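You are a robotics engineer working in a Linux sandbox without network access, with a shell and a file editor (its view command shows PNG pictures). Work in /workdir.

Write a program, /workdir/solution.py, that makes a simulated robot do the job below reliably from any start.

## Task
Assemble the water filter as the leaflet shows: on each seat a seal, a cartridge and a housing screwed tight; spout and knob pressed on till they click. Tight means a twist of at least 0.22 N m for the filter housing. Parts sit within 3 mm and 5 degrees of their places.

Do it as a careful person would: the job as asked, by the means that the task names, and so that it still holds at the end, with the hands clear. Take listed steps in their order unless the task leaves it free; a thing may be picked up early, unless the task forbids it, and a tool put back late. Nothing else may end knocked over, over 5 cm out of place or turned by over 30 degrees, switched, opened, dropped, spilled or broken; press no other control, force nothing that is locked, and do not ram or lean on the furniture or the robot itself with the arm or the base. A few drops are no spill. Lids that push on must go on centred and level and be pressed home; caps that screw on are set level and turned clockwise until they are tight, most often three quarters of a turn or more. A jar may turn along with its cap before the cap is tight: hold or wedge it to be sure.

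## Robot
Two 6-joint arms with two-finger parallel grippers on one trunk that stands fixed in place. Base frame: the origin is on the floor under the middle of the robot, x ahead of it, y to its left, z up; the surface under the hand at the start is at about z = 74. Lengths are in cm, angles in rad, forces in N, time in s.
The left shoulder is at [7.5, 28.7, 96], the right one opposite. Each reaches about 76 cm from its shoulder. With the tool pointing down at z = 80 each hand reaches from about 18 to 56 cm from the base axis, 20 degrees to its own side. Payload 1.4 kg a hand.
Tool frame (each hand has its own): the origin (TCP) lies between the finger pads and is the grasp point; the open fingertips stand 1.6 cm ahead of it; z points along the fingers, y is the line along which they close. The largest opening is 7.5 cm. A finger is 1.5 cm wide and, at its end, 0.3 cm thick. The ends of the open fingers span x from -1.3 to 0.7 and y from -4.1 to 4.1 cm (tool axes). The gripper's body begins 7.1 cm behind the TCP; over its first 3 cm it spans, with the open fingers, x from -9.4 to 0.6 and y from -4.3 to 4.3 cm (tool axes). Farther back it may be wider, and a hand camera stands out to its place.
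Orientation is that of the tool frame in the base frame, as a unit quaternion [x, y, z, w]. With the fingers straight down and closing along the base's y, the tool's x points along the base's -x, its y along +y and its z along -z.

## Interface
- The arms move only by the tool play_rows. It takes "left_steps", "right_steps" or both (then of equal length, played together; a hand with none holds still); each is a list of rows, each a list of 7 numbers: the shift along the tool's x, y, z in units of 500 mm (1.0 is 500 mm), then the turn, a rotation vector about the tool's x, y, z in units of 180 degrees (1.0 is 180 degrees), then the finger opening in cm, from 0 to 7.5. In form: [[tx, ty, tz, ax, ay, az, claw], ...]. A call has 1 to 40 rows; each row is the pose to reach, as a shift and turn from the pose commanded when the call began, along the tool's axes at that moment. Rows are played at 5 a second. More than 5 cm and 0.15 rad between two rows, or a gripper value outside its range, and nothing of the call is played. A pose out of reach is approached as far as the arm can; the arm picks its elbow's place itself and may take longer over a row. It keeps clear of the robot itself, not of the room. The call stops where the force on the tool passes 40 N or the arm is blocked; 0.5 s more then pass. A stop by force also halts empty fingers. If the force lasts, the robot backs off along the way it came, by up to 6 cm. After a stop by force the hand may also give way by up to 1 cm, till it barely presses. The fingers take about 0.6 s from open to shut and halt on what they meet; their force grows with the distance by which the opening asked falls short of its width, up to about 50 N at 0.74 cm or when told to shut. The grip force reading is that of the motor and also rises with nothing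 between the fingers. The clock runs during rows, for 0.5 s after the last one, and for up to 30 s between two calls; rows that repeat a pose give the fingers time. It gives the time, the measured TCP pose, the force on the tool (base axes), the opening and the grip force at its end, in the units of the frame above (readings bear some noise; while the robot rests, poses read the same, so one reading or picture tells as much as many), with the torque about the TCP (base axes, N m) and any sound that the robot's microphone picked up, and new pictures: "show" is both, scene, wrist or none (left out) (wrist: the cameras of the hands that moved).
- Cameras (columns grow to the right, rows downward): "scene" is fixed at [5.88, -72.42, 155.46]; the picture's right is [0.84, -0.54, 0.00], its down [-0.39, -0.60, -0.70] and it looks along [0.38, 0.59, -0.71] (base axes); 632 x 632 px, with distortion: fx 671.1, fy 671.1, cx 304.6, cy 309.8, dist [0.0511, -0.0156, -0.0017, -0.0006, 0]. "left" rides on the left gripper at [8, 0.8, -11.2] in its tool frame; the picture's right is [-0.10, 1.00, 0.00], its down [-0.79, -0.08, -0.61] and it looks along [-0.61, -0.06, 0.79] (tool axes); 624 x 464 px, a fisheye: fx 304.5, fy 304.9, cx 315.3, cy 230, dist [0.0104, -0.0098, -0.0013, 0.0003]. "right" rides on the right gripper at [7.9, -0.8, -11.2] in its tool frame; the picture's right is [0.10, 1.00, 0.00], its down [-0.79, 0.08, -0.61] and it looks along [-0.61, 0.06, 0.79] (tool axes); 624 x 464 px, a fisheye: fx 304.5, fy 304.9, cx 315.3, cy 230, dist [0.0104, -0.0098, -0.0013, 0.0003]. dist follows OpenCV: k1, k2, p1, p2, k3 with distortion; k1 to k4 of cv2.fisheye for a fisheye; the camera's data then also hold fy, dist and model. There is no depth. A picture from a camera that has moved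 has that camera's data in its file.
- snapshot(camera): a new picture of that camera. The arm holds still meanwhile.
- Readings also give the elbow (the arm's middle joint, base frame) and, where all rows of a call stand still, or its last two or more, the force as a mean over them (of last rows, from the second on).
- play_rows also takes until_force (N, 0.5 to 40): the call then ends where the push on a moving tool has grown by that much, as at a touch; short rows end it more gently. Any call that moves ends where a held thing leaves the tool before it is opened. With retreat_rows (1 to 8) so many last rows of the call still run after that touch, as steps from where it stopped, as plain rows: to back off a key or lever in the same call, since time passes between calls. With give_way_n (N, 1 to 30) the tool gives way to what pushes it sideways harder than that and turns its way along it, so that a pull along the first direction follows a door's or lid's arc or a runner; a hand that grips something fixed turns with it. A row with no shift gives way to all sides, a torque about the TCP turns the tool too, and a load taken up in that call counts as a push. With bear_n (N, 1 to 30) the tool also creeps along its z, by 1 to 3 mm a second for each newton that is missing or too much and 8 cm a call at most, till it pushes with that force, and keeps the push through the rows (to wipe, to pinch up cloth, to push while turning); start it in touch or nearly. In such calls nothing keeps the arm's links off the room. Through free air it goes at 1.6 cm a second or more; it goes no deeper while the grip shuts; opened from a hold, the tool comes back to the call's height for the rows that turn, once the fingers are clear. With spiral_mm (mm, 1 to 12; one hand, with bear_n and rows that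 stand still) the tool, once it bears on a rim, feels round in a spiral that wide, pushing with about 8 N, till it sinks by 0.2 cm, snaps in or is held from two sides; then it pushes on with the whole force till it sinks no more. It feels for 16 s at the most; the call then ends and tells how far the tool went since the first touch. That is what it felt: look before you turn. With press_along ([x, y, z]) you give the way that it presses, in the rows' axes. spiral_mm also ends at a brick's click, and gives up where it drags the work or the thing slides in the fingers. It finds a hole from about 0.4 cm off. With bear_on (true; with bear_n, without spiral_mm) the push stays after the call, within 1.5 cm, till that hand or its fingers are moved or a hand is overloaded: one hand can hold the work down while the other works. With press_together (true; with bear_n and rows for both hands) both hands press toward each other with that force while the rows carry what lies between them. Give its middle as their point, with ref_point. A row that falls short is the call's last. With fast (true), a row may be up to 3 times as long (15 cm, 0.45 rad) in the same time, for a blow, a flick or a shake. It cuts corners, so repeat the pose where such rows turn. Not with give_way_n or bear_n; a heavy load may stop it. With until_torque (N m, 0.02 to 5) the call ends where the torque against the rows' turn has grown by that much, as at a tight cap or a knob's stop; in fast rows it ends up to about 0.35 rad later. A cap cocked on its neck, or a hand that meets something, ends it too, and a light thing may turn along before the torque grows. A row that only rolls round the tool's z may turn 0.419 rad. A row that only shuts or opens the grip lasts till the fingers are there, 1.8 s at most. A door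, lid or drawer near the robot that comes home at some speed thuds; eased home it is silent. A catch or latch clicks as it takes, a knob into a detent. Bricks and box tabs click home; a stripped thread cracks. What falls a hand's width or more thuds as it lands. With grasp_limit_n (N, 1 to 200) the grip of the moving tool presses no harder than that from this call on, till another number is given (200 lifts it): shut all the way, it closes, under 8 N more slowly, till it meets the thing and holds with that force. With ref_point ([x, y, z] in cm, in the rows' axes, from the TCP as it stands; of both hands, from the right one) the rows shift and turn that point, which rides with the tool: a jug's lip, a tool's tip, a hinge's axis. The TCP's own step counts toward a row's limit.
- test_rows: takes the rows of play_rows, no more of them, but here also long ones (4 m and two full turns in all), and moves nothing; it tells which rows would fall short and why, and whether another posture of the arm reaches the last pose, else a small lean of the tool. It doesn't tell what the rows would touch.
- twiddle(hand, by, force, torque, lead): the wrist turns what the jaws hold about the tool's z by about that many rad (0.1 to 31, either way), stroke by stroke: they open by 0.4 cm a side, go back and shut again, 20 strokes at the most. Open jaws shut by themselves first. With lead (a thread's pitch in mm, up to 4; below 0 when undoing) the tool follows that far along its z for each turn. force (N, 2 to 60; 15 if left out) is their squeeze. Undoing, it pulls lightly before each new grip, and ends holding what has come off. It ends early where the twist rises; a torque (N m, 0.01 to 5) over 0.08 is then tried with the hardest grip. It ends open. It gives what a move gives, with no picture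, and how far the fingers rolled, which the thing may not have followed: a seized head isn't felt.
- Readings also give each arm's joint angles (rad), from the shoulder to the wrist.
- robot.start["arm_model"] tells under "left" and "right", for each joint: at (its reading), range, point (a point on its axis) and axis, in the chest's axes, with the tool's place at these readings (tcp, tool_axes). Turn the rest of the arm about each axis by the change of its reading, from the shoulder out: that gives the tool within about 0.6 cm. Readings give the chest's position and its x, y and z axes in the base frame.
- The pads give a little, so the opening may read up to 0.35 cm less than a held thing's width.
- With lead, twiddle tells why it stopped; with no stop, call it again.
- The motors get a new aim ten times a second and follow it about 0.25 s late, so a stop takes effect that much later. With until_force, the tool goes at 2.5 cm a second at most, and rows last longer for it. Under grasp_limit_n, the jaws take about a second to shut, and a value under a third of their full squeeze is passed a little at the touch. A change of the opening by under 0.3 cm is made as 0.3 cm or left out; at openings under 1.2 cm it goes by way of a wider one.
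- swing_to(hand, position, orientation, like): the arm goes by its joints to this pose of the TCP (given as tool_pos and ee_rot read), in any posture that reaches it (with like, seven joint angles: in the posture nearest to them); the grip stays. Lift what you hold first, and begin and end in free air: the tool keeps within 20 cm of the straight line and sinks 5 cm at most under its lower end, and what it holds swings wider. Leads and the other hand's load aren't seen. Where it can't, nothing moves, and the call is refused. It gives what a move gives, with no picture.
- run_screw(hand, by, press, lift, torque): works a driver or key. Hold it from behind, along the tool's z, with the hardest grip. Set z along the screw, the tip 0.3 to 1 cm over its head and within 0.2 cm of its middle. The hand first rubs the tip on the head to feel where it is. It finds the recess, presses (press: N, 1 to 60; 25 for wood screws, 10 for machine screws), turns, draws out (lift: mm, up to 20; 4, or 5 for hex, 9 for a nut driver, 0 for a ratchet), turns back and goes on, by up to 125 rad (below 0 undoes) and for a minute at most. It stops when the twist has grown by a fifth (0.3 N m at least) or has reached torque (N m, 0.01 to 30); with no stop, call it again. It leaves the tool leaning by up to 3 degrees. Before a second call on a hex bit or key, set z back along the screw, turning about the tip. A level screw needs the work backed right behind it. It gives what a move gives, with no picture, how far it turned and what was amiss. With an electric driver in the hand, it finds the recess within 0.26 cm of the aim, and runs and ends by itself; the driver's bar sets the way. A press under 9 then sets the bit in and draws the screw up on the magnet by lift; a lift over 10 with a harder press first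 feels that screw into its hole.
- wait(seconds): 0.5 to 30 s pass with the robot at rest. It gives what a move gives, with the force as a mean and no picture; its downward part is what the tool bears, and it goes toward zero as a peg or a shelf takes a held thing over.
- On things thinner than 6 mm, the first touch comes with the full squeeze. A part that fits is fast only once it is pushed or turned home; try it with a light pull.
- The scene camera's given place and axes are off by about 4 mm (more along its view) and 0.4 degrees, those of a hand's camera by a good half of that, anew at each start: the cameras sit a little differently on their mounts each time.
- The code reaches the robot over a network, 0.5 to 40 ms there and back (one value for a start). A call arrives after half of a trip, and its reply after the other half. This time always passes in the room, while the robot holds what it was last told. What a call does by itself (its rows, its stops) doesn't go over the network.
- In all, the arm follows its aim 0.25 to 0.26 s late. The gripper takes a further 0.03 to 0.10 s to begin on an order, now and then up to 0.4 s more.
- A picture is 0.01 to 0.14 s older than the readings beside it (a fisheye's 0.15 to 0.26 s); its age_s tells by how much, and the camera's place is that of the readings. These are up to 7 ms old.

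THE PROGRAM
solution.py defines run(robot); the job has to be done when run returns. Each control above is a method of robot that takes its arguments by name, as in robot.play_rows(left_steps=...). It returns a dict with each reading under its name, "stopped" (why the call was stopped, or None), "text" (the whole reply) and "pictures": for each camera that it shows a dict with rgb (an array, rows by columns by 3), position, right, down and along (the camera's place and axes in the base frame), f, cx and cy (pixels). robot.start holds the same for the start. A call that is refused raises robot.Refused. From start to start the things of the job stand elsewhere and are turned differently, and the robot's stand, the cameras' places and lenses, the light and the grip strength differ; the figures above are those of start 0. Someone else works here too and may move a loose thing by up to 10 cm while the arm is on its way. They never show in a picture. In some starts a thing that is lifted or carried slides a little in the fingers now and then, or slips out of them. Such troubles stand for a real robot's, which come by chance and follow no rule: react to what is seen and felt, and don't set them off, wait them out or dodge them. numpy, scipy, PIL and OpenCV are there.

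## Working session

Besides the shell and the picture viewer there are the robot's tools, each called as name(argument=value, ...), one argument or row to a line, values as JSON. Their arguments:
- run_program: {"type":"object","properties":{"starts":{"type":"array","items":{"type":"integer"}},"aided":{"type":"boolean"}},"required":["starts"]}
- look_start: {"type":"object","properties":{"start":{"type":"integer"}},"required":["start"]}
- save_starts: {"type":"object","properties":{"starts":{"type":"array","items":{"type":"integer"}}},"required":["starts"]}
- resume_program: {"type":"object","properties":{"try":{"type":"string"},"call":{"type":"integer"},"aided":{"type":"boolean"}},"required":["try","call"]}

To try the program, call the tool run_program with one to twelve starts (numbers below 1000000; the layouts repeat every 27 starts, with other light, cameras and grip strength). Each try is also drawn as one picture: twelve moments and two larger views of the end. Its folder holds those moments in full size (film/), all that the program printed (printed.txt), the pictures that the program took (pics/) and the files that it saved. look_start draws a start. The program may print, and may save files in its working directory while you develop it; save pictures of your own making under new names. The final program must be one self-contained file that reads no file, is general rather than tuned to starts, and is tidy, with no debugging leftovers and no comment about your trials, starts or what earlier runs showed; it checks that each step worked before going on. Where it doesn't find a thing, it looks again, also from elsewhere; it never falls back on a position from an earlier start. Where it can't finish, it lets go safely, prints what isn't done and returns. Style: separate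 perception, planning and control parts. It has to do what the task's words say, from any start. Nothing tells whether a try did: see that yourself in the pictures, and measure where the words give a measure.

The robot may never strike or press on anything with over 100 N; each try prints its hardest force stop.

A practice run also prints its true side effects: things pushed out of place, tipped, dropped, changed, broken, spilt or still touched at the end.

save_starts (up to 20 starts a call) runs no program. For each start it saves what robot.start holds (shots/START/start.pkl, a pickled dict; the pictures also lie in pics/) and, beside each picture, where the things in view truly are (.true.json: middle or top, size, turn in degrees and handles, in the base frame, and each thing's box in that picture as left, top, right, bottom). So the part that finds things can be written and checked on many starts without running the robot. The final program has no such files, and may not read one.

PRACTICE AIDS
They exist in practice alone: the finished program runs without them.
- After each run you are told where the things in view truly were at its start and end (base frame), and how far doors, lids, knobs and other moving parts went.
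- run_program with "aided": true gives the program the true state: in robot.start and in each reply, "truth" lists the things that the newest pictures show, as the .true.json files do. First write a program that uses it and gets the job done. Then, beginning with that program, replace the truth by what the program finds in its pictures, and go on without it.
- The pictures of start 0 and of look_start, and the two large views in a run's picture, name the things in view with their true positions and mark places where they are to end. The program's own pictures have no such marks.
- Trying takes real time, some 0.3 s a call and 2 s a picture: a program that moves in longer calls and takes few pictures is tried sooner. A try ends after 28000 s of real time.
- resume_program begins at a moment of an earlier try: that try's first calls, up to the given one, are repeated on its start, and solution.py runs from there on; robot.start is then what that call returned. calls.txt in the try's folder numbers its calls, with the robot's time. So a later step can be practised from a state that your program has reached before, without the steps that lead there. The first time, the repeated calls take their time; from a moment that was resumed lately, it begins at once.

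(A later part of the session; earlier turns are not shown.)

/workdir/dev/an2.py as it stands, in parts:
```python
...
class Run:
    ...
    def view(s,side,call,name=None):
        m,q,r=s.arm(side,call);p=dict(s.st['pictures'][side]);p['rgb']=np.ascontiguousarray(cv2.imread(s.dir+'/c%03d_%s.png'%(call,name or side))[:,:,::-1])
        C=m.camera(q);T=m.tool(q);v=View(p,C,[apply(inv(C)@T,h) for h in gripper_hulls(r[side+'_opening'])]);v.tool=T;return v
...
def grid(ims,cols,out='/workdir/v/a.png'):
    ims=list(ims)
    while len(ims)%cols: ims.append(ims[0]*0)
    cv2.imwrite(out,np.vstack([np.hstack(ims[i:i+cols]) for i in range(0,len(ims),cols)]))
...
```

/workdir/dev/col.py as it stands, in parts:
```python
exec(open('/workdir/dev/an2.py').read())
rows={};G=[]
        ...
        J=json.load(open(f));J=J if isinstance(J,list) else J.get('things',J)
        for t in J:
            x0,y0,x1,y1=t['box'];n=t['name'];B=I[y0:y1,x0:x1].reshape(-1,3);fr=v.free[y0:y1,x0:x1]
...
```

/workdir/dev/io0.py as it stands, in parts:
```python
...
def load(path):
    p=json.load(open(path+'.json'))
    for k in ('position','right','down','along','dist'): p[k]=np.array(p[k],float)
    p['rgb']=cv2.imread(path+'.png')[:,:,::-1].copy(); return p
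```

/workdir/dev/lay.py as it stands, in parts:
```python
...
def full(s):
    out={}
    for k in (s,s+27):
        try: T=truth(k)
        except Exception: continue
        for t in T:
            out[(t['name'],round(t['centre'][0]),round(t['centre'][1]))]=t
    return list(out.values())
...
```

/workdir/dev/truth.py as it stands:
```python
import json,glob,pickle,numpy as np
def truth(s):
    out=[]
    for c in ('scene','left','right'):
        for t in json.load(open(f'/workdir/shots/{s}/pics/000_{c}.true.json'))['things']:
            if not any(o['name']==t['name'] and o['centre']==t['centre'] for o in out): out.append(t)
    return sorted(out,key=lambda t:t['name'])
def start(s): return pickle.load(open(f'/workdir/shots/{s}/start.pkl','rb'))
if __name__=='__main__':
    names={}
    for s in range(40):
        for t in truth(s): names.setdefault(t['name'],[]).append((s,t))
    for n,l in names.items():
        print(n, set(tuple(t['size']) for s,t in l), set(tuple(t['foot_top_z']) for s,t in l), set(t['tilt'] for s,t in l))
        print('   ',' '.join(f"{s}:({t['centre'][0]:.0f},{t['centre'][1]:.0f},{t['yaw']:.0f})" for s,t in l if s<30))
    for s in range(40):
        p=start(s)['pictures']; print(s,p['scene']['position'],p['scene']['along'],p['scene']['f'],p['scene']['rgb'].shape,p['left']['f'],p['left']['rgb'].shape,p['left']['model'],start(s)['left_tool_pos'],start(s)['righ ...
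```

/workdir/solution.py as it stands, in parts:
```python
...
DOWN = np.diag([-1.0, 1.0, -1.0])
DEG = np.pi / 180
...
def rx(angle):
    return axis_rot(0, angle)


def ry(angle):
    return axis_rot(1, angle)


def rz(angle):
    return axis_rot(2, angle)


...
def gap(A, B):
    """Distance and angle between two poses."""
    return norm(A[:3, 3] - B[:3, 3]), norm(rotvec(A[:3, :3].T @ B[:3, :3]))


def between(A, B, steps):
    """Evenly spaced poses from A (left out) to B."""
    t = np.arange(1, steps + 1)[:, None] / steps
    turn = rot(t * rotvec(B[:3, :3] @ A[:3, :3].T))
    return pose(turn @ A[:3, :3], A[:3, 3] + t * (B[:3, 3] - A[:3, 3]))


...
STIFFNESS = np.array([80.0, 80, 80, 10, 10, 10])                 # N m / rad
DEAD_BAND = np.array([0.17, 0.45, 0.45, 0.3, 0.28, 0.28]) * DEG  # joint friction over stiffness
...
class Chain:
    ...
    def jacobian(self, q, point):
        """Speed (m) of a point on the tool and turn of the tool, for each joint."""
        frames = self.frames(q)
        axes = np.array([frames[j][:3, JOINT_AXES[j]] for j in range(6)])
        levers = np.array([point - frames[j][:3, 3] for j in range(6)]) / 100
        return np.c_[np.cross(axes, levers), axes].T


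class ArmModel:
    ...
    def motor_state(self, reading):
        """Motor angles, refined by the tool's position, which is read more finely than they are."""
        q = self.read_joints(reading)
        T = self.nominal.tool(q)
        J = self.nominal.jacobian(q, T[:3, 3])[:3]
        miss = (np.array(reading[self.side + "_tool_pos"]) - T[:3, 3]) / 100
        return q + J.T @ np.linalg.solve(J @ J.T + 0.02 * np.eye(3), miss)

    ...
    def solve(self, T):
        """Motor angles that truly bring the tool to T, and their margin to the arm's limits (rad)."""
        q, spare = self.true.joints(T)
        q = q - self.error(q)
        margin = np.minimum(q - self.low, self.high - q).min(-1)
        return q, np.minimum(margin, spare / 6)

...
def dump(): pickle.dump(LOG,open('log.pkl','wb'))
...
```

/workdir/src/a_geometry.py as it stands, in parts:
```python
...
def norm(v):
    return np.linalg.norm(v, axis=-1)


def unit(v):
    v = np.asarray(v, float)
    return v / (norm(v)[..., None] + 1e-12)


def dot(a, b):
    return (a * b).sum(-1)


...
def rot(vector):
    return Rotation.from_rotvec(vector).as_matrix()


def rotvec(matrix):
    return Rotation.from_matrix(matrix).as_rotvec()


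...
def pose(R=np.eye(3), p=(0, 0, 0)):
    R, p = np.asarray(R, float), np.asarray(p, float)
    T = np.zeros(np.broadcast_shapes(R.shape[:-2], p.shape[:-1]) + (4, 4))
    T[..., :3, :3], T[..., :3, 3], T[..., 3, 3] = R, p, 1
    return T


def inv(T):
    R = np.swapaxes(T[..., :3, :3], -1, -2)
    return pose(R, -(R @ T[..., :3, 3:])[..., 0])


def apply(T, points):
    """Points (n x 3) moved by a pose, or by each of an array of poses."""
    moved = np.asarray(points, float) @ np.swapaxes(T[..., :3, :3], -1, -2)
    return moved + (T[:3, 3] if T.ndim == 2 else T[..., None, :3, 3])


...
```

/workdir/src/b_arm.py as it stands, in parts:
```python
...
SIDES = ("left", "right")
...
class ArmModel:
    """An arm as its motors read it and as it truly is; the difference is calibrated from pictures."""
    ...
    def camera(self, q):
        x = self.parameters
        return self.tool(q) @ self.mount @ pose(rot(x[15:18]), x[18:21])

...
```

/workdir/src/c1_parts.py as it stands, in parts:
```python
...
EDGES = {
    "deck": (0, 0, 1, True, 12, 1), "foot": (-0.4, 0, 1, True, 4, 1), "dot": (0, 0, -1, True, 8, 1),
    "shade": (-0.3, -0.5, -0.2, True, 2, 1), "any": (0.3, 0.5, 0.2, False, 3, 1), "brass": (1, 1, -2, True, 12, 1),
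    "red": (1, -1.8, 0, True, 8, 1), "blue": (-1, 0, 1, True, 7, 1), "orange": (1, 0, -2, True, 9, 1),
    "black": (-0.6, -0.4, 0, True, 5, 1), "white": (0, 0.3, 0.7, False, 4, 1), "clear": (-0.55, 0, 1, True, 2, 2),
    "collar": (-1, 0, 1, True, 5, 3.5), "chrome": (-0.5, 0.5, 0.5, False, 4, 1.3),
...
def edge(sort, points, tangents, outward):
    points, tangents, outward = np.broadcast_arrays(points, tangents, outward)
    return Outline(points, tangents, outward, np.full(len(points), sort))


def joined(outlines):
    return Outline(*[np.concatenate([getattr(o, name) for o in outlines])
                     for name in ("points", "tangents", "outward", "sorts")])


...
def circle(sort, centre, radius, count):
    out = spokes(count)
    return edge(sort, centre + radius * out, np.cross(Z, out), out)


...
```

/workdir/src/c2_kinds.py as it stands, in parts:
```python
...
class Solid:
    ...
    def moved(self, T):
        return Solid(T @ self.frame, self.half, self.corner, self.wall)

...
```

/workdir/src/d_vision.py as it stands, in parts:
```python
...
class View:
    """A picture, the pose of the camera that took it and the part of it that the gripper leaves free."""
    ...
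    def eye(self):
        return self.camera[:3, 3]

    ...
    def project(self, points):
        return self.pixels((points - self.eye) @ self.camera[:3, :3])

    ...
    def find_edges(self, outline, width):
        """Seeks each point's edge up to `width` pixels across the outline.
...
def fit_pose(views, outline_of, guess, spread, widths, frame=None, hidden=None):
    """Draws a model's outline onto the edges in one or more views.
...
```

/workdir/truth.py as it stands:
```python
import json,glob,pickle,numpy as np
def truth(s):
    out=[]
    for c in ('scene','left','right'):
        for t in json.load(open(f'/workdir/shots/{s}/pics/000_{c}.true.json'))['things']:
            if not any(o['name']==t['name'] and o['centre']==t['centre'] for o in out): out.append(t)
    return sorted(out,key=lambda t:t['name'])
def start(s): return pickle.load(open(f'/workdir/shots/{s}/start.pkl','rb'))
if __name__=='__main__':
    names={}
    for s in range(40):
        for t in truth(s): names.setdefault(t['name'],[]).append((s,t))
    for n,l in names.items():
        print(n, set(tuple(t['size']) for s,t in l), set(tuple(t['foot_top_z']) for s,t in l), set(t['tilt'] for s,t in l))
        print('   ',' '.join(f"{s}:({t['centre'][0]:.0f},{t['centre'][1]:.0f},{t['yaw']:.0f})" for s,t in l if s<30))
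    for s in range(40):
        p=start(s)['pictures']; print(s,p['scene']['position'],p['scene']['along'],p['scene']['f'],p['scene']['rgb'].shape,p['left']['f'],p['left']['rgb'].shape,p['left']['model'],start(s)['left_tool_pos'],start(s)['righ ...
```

View /workdir/v/a.png

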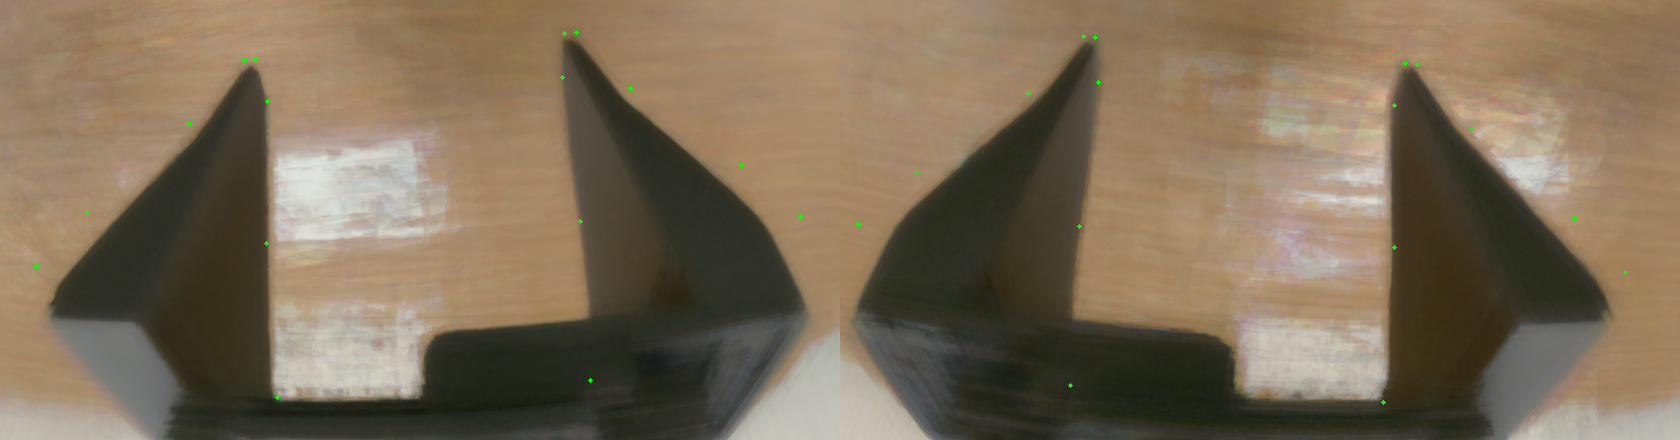

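```bash
cd /workdir; cat > dev/fing.py <<'E'
exec(open('/workdir/dev/an2.py').read())
from scipy.optimize import least_squares
EDGES['finger']=(-.6,-.3,-.1,True,5,1)
V0=np.array([[-3.6,3.83,-2.3],[-.65,3.83,1.6],[.6,3.83,1.6],[.6,4.1,1.6],[.6,4.55,-1.4],[.6,5.7,-4.3],[.6,6.2,-5.6],[.6,.6,-6.4],[.6,3,-6.4],[.6,.35,-6.5],[0,.35,-7.1]])
SEG=[(0,1,16,-Y),(1,2,4,-Y),(2,3,3,Z),(3,4,10,Y),(4,5,12,Y),(5,6,5,Y)]
def outl(V,sg):
    O=[]
    for s in (1,-1):
        for a,b,n,o in SEG:
            t=(np.arange(n)[:,None]+.5)/n*.8+.1;m=np.array([1,s,1]);O.append(edge('finger',(V[a]*(1-t)+V[b]*t)*m,unit(V[b]-V[a])*m,o*m))
    for a,b,n,o in [(7,8,10,Z),(9,10,4,-Y)]:
        t=(np.arange(n)[:,None]+.5)/n*.8+.1;m=np.array([1,sg,1]);O.append(edge('finger',(V[a]*(1-t)+V[b]*t)*m,unit(V[b]-V[a])*m,o*m))
    return joined(O)
VS=[]
for s in range(40):
    st=start(s)
    for side,sg in zip(SIDES,(1,-1)):
        m=ArmModel(st,side);VS.append((View(st['pictures'][side],m.mount),sg))
V=V0.copy()
for it in range(7):
    D=[];Xs=[]
    for v,sg in VS:
        o=outl(V,sg);F=fit_pose([v],lambda e:o,np.eye(4),[.005]*3+[.2]*3,(14,8,5,3,2) if it>1 else (14,8,6),v.camera)
        vis,fo,pl=v.find_edges(o.moved(F.pose),3 if it>1 else 8);E=inv(v.camera)@F.pose@v.camera;Xs.append(np.r_[rotvec(E[:3,:3]),E[:3,3],F.support]);D.append((fo,pl,F.pose))
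    Xs=np.array(Xs);print(it,np.degrees(Xs[:,:3].mean(0)),Xs[:,3:].mean(0),np.degrees(Xs[:,:3].std(0)),Xs[:,3:].std(0),Xs[:,6].min())
    mean={sg:Xs[k::2,:6].mean(0) for k,sg in enumerate((1,-1))};print(mean[1]*[57,57,57,1,1,1],mean[-1]*[57,57,57,1,1,1])
    def res(x):
        W=x.reshape(-1,3);O={sg:outl(W,sg) for sg in (1,-1)};r=[]
        for (v,sg),(fo,pl,T) in zip(VS,D):
            mm=(mean[sg]+mean[-sg]*[1,-1,-1,-1,1,1])/2
            T=T@inv(v.camera@pose(rot(mm[:3]),mm[3:])@inv(v.camera))
            P=apply(T,O[sg].points[fo])-v.eye;r.append(dot(P,pl[fo])/norm(P)*305)
        return np.r_[np.concatenate(r),((W-V0)/.03).ravel()]
    V=least_squares(res,V.ravel(),loss='soft_l1',max_nfev=8).x.reshape(-1,3)
print(V.round(2).tolist())
ims=[]
for k in (0,1,2,3,26,52):
    v,sg=VS[k];I=cv2.resize(v.rgb[165:385,110:530,::-1],None,fx=1.4,fy=1.4)
    for x,y in v.project(outl(V,sg).moved(D[k][2]).points): cv2.circle(I,(int((x+.5-110)*1.4),int((y+.5-165)*1.4)),1,(0,255,0),-1)
    ims.append(I)
grid(ims,3)
E
python dev/fing.py
```

```text
0 [-0.19 -0.   -0.  ] [-0.02 -0.12  0.04  0.67] [0.06 0.14 0.09] [0.12 0.14 0.26 0.06] 0.5350877192982456
[-0.19  0.1   0.07 -0.04 -0.09 -0.01] [-0.18 -0.11 -0.07 -0.   -0.14  0.09]
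1 [-0.01 -0.05 -0.03] [-0.01 -0.   -0.    0.97] [0.08 0.1  0.09] [0.13 0.15 0.28 0.03] 0.8333333333333334
[-0.01 -0.   -0.02 -0.01  0.03 -0.05] [-0.01 -0.1  -0.03 -0.   -0.03  0.04]
2 [-0.04 -0.07 -0.03] [-0.   -0.01 -0.    0.98] [0.12 0.12 0.12] [0.13 0.15 0.28 0.03] 0.8333333333333334
[-0.04 -0.06 -0.04 -0.    0.02 -0.05] [-0.05 -0.08 -0.02 -0.   -0.04  0.04]
3 [-0.01 -0.07 -0.03] [-0.   -0.    0.    0.98] [0.12 0.12 0.13] [0.13 0.15 0.28 0.03] 0.8245614035087719
[-0.   -0.05 -0.02 -0.01  0.03 -0.05] [-0.01 -0.09 -0.04 -0.   -0.03  0.05]
4 [-0.01 -0.07 -0.03] [-0.   -0.    0.    0.98] [0.12 0.12 0.13] [0.13 0.15 0.28 0.03] 0.8245614035087719
[-0.   -0.05 -0.02 -0.    0.03 -0.05] [-0.01 -0.09 -0.04 -0.   -0.03  0.05]
5 [-0.01 -0.07 -0.03] [-0.   -0.    0.    0.98] [0.12 0.12 0.13] [0.13 0.15 0.28 0.03] 0.8333333333333334
[-0.   -0.05 -0.02 -0.01  0.03 -0.05] [-0.01 -0.09 -0.04 -0.   -0.03  0.05]
6 [-0.01 -0.07 -0.03] [-0.   -0.    0.    0.98] [0.12 0.12 0.13] [0.13 0.15 0.28 0.03] 0.8333333333333334
[-0.   -0.05 -0.02 -0.01  0.03 -0.05] [-0.01 -0.09 -0.04 -0.   -0.03  0.05]
[[-4.1, 3.94, -2.24], [-0.75, 3.79, 1.66], [0.51, 3.81, 1.71], [0.53, 4.08, 1.76], [0.52, 4.58, -0.99], [0.51, 6.04, -4.45], [0.96, 5.92, -5.58], [0.65, 0.6, -6.34], [0.64, 3.0, -6.33], [0.6, 0.24, -6.5], [0.01, 0.25, -7.11]]
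```

View /workdir/v/a.png

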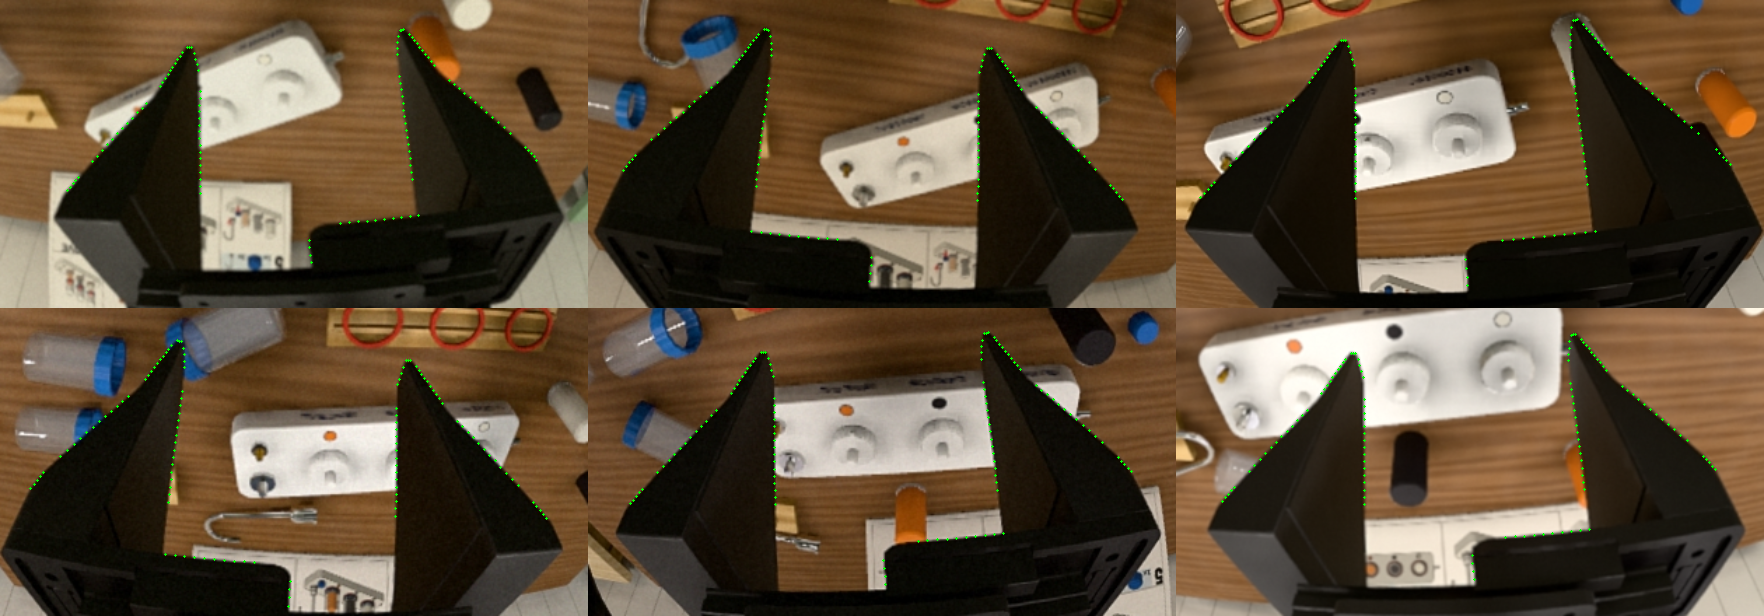

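```bash
cd /workdir
sed -i "s/        for t in J:/        for t in [t for t in J if 'box' in t]:/" dev/col.py; python dev/col.py; cat dev/fake.py | head -40; python - <<'E'
import pickle
st=pickle.load(open('/workdir/shots/21/start.pkl','rb'))
print({k:(v if k not in('pictures','arm_model','text') else '...') for k,v in st.items()})
print({k:v for k,v in st['pictures']['scene'].items() if k!='rgb'})
E
```

```text
wood [[ 85.98 103.9  123.24 145.24 195.31]
 [ 60.31  75.43  90.83 106.65 142.97]
 [ 36.84  44.37  58.05  73.45  90.69]
 [  0.57   0.66   0.76   0.81   0.83]]
sealing ring 203 [0.86 0.91 1.01 1.1  1.19] [0.26 0.33 0.43 0.68 1.15] [0.34 0.46 0.64 0.77 0.83]
white sedime 35 [0.02 0.04 0.07 0.09 0.11] [-0.09 -0.02  0.07  0.13  0.17] [1.17 1.36 1.58 1.79 2.04]
body 141 [-0.73 -0.06  0.03  0.08  0.12] [-0.58 -0.2  -0.05  0.04  0.09] [0.48 1.33 1.56 1.77 2.  ]
filter housi 141 [-1.59 -1.06 -0.58 -0.3  -0.07] [-0.72 -0.63 -0.51 -0.37 -0.17] [0.42 0.62 0.98 1.27 1.51]
tap knob 59 [-1.53 -1.24 -0.94 -0.6  -0.39] [-0.83 -0.71 -0.59 -0.49 -0.42] [0.65 0.74 1.   1.23 1.4 ]
spout holder 14 [0.18 0.21 0.24 0.27 0.29] [0.32 0.37 0.47 0.54 0.6 ] [1.3  1.43 1.73 1.88 1.92]
wood 10868 [0.17 0.29 0.33 0.37 0.41] [0.13 0.29 0.38 0.48 0.63] [0.48 0.83 1.   1.15 1.59]
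black carbon 41 [-0.21  0.05  0.34  0.52  0.76] [-0.66 -0.46  0.09  0.43  0.86] [0.06 0.07 0.13 0.19 0.52]
orange miner 36 [0.64 0.66 0.69 0.72 0.73] [1.38 1.88 2.26 2.65 3.15] [0.66 0.73 0.85 0.96 1.1 ]
# kinematic stand-in, only to catch slips of the pen before a real try
import sys,os,numpy as np
sys.path.insert(0,'/workdir/dev')
from truth import start,truth
os.environ['FAKE']='1';os.makedirs('/tmp/fake',exist_ok=True);os.chdir('/tmp/fake')
ns={};exec(compile(open('/workdir/solution.py').read(),'solution.py','exec'),ns)
class Robot:
    fake=1
    class Refused(Exception): pass
    def __init__(s,n):
        s.start=start(n);s.start['truth']=truth(n);s.m={k:ns['ArmModel'](s.start,k) for k in ('left','right')};s.T={k:s.m[k].read_pose(s.start) for k in s.m};s.r=dict(s.start);s.t=0;s.calls=0
    def snapshot(s,**kw): return s.r
    def play_rows(s,**kw):
        r=dict(s.r);s.calls+=1
        for k in s.m:
            if k+'_steps' in kw:
                rows=np.array(kw[k+'_steps']);assert 1<=len(rows)<=40 and 0<=rows[:,6].min() and rows[:,6].max()<=7.5
                D=ns['pose'](ns['rot'](rows[:,3:6]*np.pi),rows[:,:3]*50);P=np.concatenate([np.eye(4)[None],D]);E=ns['inv'](P[:-1])@P[1:]
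                assert ns['norm'](E[:,:3,3]).max()<5 and ns['norm'](ns['rotvec'](E[:,:3,:3])).max()<.15
                s.T[k]=s.T[k]@D[-1];m=s.m[k];q=m.nominal.joints(s.T[k])[0];a=np.zeros(7);a[m.used]=q*m.sign+m.zero
                r[k+'_joint angles']=list(a);r[k+'_tool_pos']=list(s.T[k][:3,3]);r[k+'_opening']=rows[-1,6];s.t+=.2*len(rows)+.5
        r['time']=s.t;s.r=r;return r
R=Robot(int(sys.argv[1]))
_r=ns.get('restore')
def restore(robot,run,call):
    H=_r(robot,run,call)
    for h in H:
        k=h.side;R.T[k]=h.m.nominal.tool(h.aim);a=np.zeros(7);a[h.m.used]=h.aim*h.m.sign+h.m.zero;R.r[k+'_joint angles']=list(a);R.r[k+'_tool_pos']=list(R.T[k][:3,3]);h.r=R.r
    return H
ns['restore']=restore
ns['run'](R);print('fake ok',R.t,R.calls)
{'stopped': None, 'text': '...', 'time': 0.0, 'left_tool_pos': [25.91, 8.51, 102.72], 'left_ee_rot': [0.001, 1.0, -0.004, 0.0], 'left_contact_force': [-0.5, 1.5, -0.3], 'left_ft_torque': [0.01, 0.0, 0.01], 'left_opening': 7.5, 'left_grip_force': 0.0, 'left_joint angles': [0.721, 0.215, 0.0, 1.4, 1.524, 1.566, 0.719], 'left_elbow': [11.69, 25.0, 121.79], 'right_tool_pos': [29.53, -15.72, 100.82], 'right_ee_rot': [0.002, 1.0, 0.004, 0.001], 'right_contact_force': [-0.1, -1.2, -1.0], 'right_ft_torque': [0.01, -0.05, 0.0], 'right_opening': 7.5, 'right_grip_force': 0.0, 'right_joint angles': [0.469, 0.161, 0.0, 1.539, 1.436, 1.566, 0.473], 'right_elbow': [11.5, -27.21, 122.1], 'chest position': [-0.01, 0.0, 96.01], 'chest axes': [[1.0, -0.0002, 0.0], [0.0002, 1.0, 0.0], [0.0, 0.0, 1.0]], 'pictures': '...', 'arm_model': '...'}
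{'position': array([  0.43,  -1.99, 212.6 ]), 'right': array([-0.0816, -0.9967,  0.    ]), 'down': array([-0.9471,  0.0775, -0.3113]), 'along': array([ 0.3102, -0.0254, -0.9503]), 'f': 810.1, 'cx': 304.6, 'cy': 309.8, 'fy': 810.1, 'dist': array([ 0.0511, -0.0156, -0.0017, -0.0006,  0.    ]), 'model': 'radial', 'age_s': 0.064}
```

```bash
cd /workdir; cat > src/h_control.py <<'E'


# ======================================================================================
# Control: the motions of one arm
# ======================================================================================

class Arm:
    """Moves an arm by its joint angles. Poses are true ones, as far as the arm's model knows them."""

    SHAKE = 2.2 * DEAD_BAND * [1, 1, -1, 1, 1, 1]

    def __init__(self, robot, side):
        self.robot, self.side, self.reading = robot, side, robot.start
        self.model = ArmModel(robot.start, side)
        self.aim, self.opening = self.joints, WIDEST
        self.load, self.grip = None, None       # the thing in the hand, and its pose in the tool's frame

    @property
    def joints(self):
        return self.model.motor_state(self.reading)

    @property
    def tool(self):
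        return self.model.tool(self.joints)

    @property
    def command(self):
        return self.model.tool(self.aim)

    @property
    def width(self):
        return self.reading[self.side + "_opening"]

    @property
    def twist(self):
        """The torque about the upright with which the work resists a clockwise turn (N m)."""
        return self.reading[self.side + "_ft_torque"][2]

    def play(self, path, opening=None, may_stop=False, show="none", **options):
        """Plays a list of postures and tells why that ended early, if it may and did."""
        self.opening = self.opening if opening is None else float(opening)
        for first in range(0, len(path), 40):
            part = np.array(path[first:first + 40])
            moves = inv(self.model.nominal.tool(self.aim)) @ self.model.nominal.tool(part)
            rows = np.c_[moves[:, :3, 3] / 50, rotvec(moves[:, :3, :3]) / np.pi, np.full(len(part), self.opening)]
            try:
                self.reading = self.robot.play_rows(**{self.side + "_steps": rows.tolist()}, **options,
                                                    show=show if first + 40 >= len(path) else "none")
            except self.robot.Refused as refusal:
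                raise Mishap(f"a move was refused: {refusal}") from None
            stop = self.reading["stopped"] or ("out of reach" if "out of reach" in self.reading["text"] else None)
            self.aim = self.joints if stop else part[-1]
            if stop and not may_stop:
                raise Mishap(f"the {self.side} arm stopped: {stop}")
            if stop:
                return stop
        return None

    def line(self, tool, step=2.0, start=None):
        """The postures that lead straight to a pose."""
        start = self.command if start is None else start
        distance, angle = gap(start, tool)
        path, margin = self.model.solve(between(start, tool, int(max(distance / step, angle / 0.1)) + 1))
        if margin.min() < -0.02:
            raise Mishap(f"a pose is beyond the {self.side} arm's reach")
        return list(path)

    def shaken(self, path):
        """A path followed by a fading shake, which frees the joints from their friction."""
        end = path[-1] if path else self.aim
        return path + [end + self.SHAKE * (1 - i / 6) * (-1) ** i for i in range(6)] + [end, end]

    def settle(self, path, **options):
        """Comes to rest in free air, exactly at the end of a path."""
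        self.play(self.shaken(path), **options)
        self.aim = self.joints

    def move(self, tool, step=2.0, **options):
        path = self.line(tool, step)
        return self.play(path + path[-1:], **options)

    def fingers(self, opening, **options):
        self.play([self.aim] * 2, opening, **options)

    def press(self, force, point):
        """Builds up a force on a point and takes it back at once; tells whether something clicked."""
        q, model = self.joints, self.model
        lever = model.nominal.tool(q)[:3, 3] + point - model.tool(q)[:3, 3]
        push = model.nominal.jacobian(q, lever)[:3].T @ force / STIFFNESS
        ramp = paced(model, [self.aim, q + push], 1.8, 0.06)
        if len(ramp) > 19:
            ramp = paced(model, [self.aim, q + push], 3.5, 0.12)
        self.play(ramp + ramp[::-1] + [q], may_stop=True)
        return bool(self.reading.get("heard"))
E
cat > /tmp/paced.py <<'E'


class Mishap(Exception):
    """Something did not go as planned; the step may be tried again."""


def paced(model, postures, step=4.0, turn=0.135):
    """Rows that lead through postures, slowing down at each."""
    rows = []
    for a, b in itertools.pairwise(postures):
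        fine = np.linspace(0, 1, 41)
        tools = model.nominal.tool(a + fine[:, None] * (b - a))
        moves = inv(tools[:-1]) @ tools[1:]
        effort = np.maximum(norm(moves[:, :3, 3]) / step, norm(rotvec(moves[:, :3, :3])) / turn)
        effort = np.r_[0, np.cumsum(np.maximum(effort, abs(b - a).max() / 40 / 0.2) + 1e-6)]
        pace = np.r_[0.5, np.ones(int(effort[-1])), 0.5]
        rows += list(a + np.interp(np.cumsum(pace) / pace.sum() * effort[-1], effort, fine)[:, None] * (b - a))
    return rows


def viewpoint(eye, heading, dip, roll=0.0):
    """The pose of a hand's camera that looks down by an angle; its pictures are upside down."""
    upside_down = np.array([Y, Z, X]).T
    return pose(rz(heading) @ ry(dip) @ rx(roll) @ upside_down, eye)
E
cat > dev/rec.py <<'E'


# ---- development recorder (not part of the final program)
import pickle as _pk, time as _tm, os as _os, traceback as _tb
np.set_printoptions(precision=2, suppress=True, linewidth=200)
_OUT = open('out.txt', 'w')
def say(*a): print(' '.join(' '.join(str(x).split()).replace('[ ', '[').replace(' ]', ']') for x in a), file=_OUT, flush=True)
class Recorder:
    def __init__(s, robot):
        s.robot = robot; s.Refused = robot.Refused; s.start = robot.start; s.n = 0; s.f = open('calls.pkl', 'wb'); s.last = s.start; s.save('start', {}, s.start)
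    def save(s, name, kw, r):
        q = dict(r); q['pictures'] = {c: {k: v for k, v in p.items() if k != 'rgb'} for c, p in (r.get('pictures') or {}).items()}
        for c, p in (r.get('pictures') or {}).items(): cv2.imwrite('c%03d_%s.png' % (s.n, c), p['rgb'][:, :, ::-1])
        _pk.dump((name, kw, q), s.f); s.f.flush(); s.last = r
    def call(s, name, kw):
        r = getattr(s.robot, name)(**kw); s.n += 1; s.save(name, kw, r); return r
    def play_rows(s, **kw): return s.call('play_rows', kw)
    def snapshot(s, **kw): return s.call('snapshot', kw)
E
cat > /tmp/sv.py <<'E'
WIDEST=7.5
SURVEY = (((25, 14, 112), -5, 50), ((44, 12, 108), 0, 48), ((44, 44, 106), -62, 42), ((28, 34, 110), -12, 36))
def survey_poses(m):
    sg=1 if m.side=='left' else -1
    return [viewpoint(np.array(e)*[1,sg,1],sg*h*DEG,d*DEG)@inv(m.mount) for e,h,d in SURVEY]
def run(robot):
    robot=Recorder(robot);A=[Arm(robot,s) for s in SIDES]
    def go(a,T,**k):
        q,m=a.model.solve(T);say(a.side,T[:3,3],np.degrees(q),m);a.settle(paced(a.model,[a.aim,q]),**k)
    park=lambda a:pose(DOWN,[25,45 if a.side=='left' else -45,98])
    go(A[1],park(A[1]))
    for a in A:
        for T in survey_poses(a.model): go(a,T,show='wrist')
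        go(a,park(a))
    robot.snapshot(camera='scene')
E
cat src/a_*.py src/b_*.py /tmp/paced.py src/h_control.py dev/rec.py /tmp/sv.py > solution.py; python dev/fake.py 21; cat /tmp/fake/out.txt; grep -n "torque" runs/019_start21/out.txt | head -2;  grep -E "turn|more" runs/018_start21/out.txt | tail -5 | cut -c1-200
```

```text
fake ok 40.1 11
right [25. -45. 98.] [-32.65 1.25 13.35 -14.61 -0. 32.65] 0.22007574710079814
left [33.39 13.24 101.09] [-28.17 17.95 -13.87 -6.27 0.95 28.72] 0.07444322706792127
left [52.8 11.98 97.39] [-19.43 62.59 -76.24 9.22 1.48 24.95] -0.8320794336084916
left [48.61 35.28 96.37] [5.59 38.2 -34.4 -8.15 -9.41 -61.69] 0.10741768607796992
left [38.57 31.73 101.46] [3.93 7.22 -1.67 -21.4 -4.32 -9.76] 0.3385771904649801
left [25. 45. 98.] [32.65 1.25 13.35 -14.61 -0. -32.65] 0.22007574710079814
right [33.35 -13.23 101.17] [28.19 17.77 -13.82 -6.25 -0.92 -28.86] 0.0741500941138662
right [52.76 -11.96 97.47] [19.44 62.47 -76.24 9.22 -1.44 -25.08] -0.8247295952885736
right [48.57 -35.32 96.44] [-5.7 38.21 -34.59 -7.92 9.53 61.68] 0.10330417840576742
right [38.51 -31.73 101.52] [-4. 7.04 -1.61 -21.34 4.44 9.7] 0.33760414833386104
right [25. -45. 98.] [-32.65 1.25 13.35 -14.61 -0. 32.65] 0.22007574710079814
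176 more r t410.5 4 p [46.6 -2.2 86.68] dr [0.2 0.1 1.7] dp [-0.11 0.12 0.21] F [-2.1 -3.5 0.3] [0.08 0.01 0.17] o 5.56 8.6  
177 more r t412.4 4 p [46.73 -2.19 86.7] dr [0.2 0.1 1.4] dp [0.02 0.11 0.24] F [-1.6 -2.4 0.4] [-0.1 0.04 0.08] o 5.52 11.0  
178 more r t413.8 4 p [46.81 -2.15 86.72] dr [0.3 -0.3 1.8] dp [0.1 0.14 0.25] F [-0.3 -2.1 0.2] [0.02 0.02 0.19] o 5.47 8.9  
179 more r t415.1 4 p [46.77 -2.13 86.75] dr [-0.2 -0.1 2.2] dp [0.06 0.14 0.28] F [-0.7 -3.7 0.2] [-0.18 0.14 0.19] o 5.5 9.9  
180 more r t416.5 4 p [46.67 -2.12 86.76] dr [-0.2 0.5 2.4] dp [-0.05 0.14 0.29] F [-1.5 -2.9 0.5] [-0.17 0.19 0.27] o 5.54 12.6  
```

```bash
cd /workdir; sed -i 's/^SURVEY = .*/SURVEY = (((24, 12, 110), 5, 34), ((39, 16, 102), -8, 30), ((42, 44, 104), -62, 38), ((22, 38, 110), -12, 44))/' /tmp/sv.py; cat src/a_*.py src/b_*.py /tmp/paced.py src/h_control.py dev/rec.py /tmp/sv.py > solution.py; python dev/fake.py 21; cat /tmp/fake/out.txt | head -6
```

```text
fake ok 38.50000000000001 11
right [25. -45. 98.] [-32.65 1.25 13.35 -14.61 -0. 32.65] 0.22007574710079814
left [35.07 12.95 101.84] [-30.88 8.26 -3.75 -19.6 10.63 40.06] 0.30710900677476866
left [50.53 14.36 94.63] [-19.41 34.28 -22.63 -33.93 4.37 16.15] 0.5572810092515993
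left [46.91 34.71 95.08] [6.56 31.09 -20.07 -16.7 -13.19 -62.37] 0.25656815705999725
left [31.31 36. 100.03] [12.36 -0.32 9.43 -16.71 -3.31 -18.57] 0.25668963123441135
left [25. 45. 98.] [32.65 1.25 13.35 -14.61 -0. -32.65] 0.22007574710079814
```

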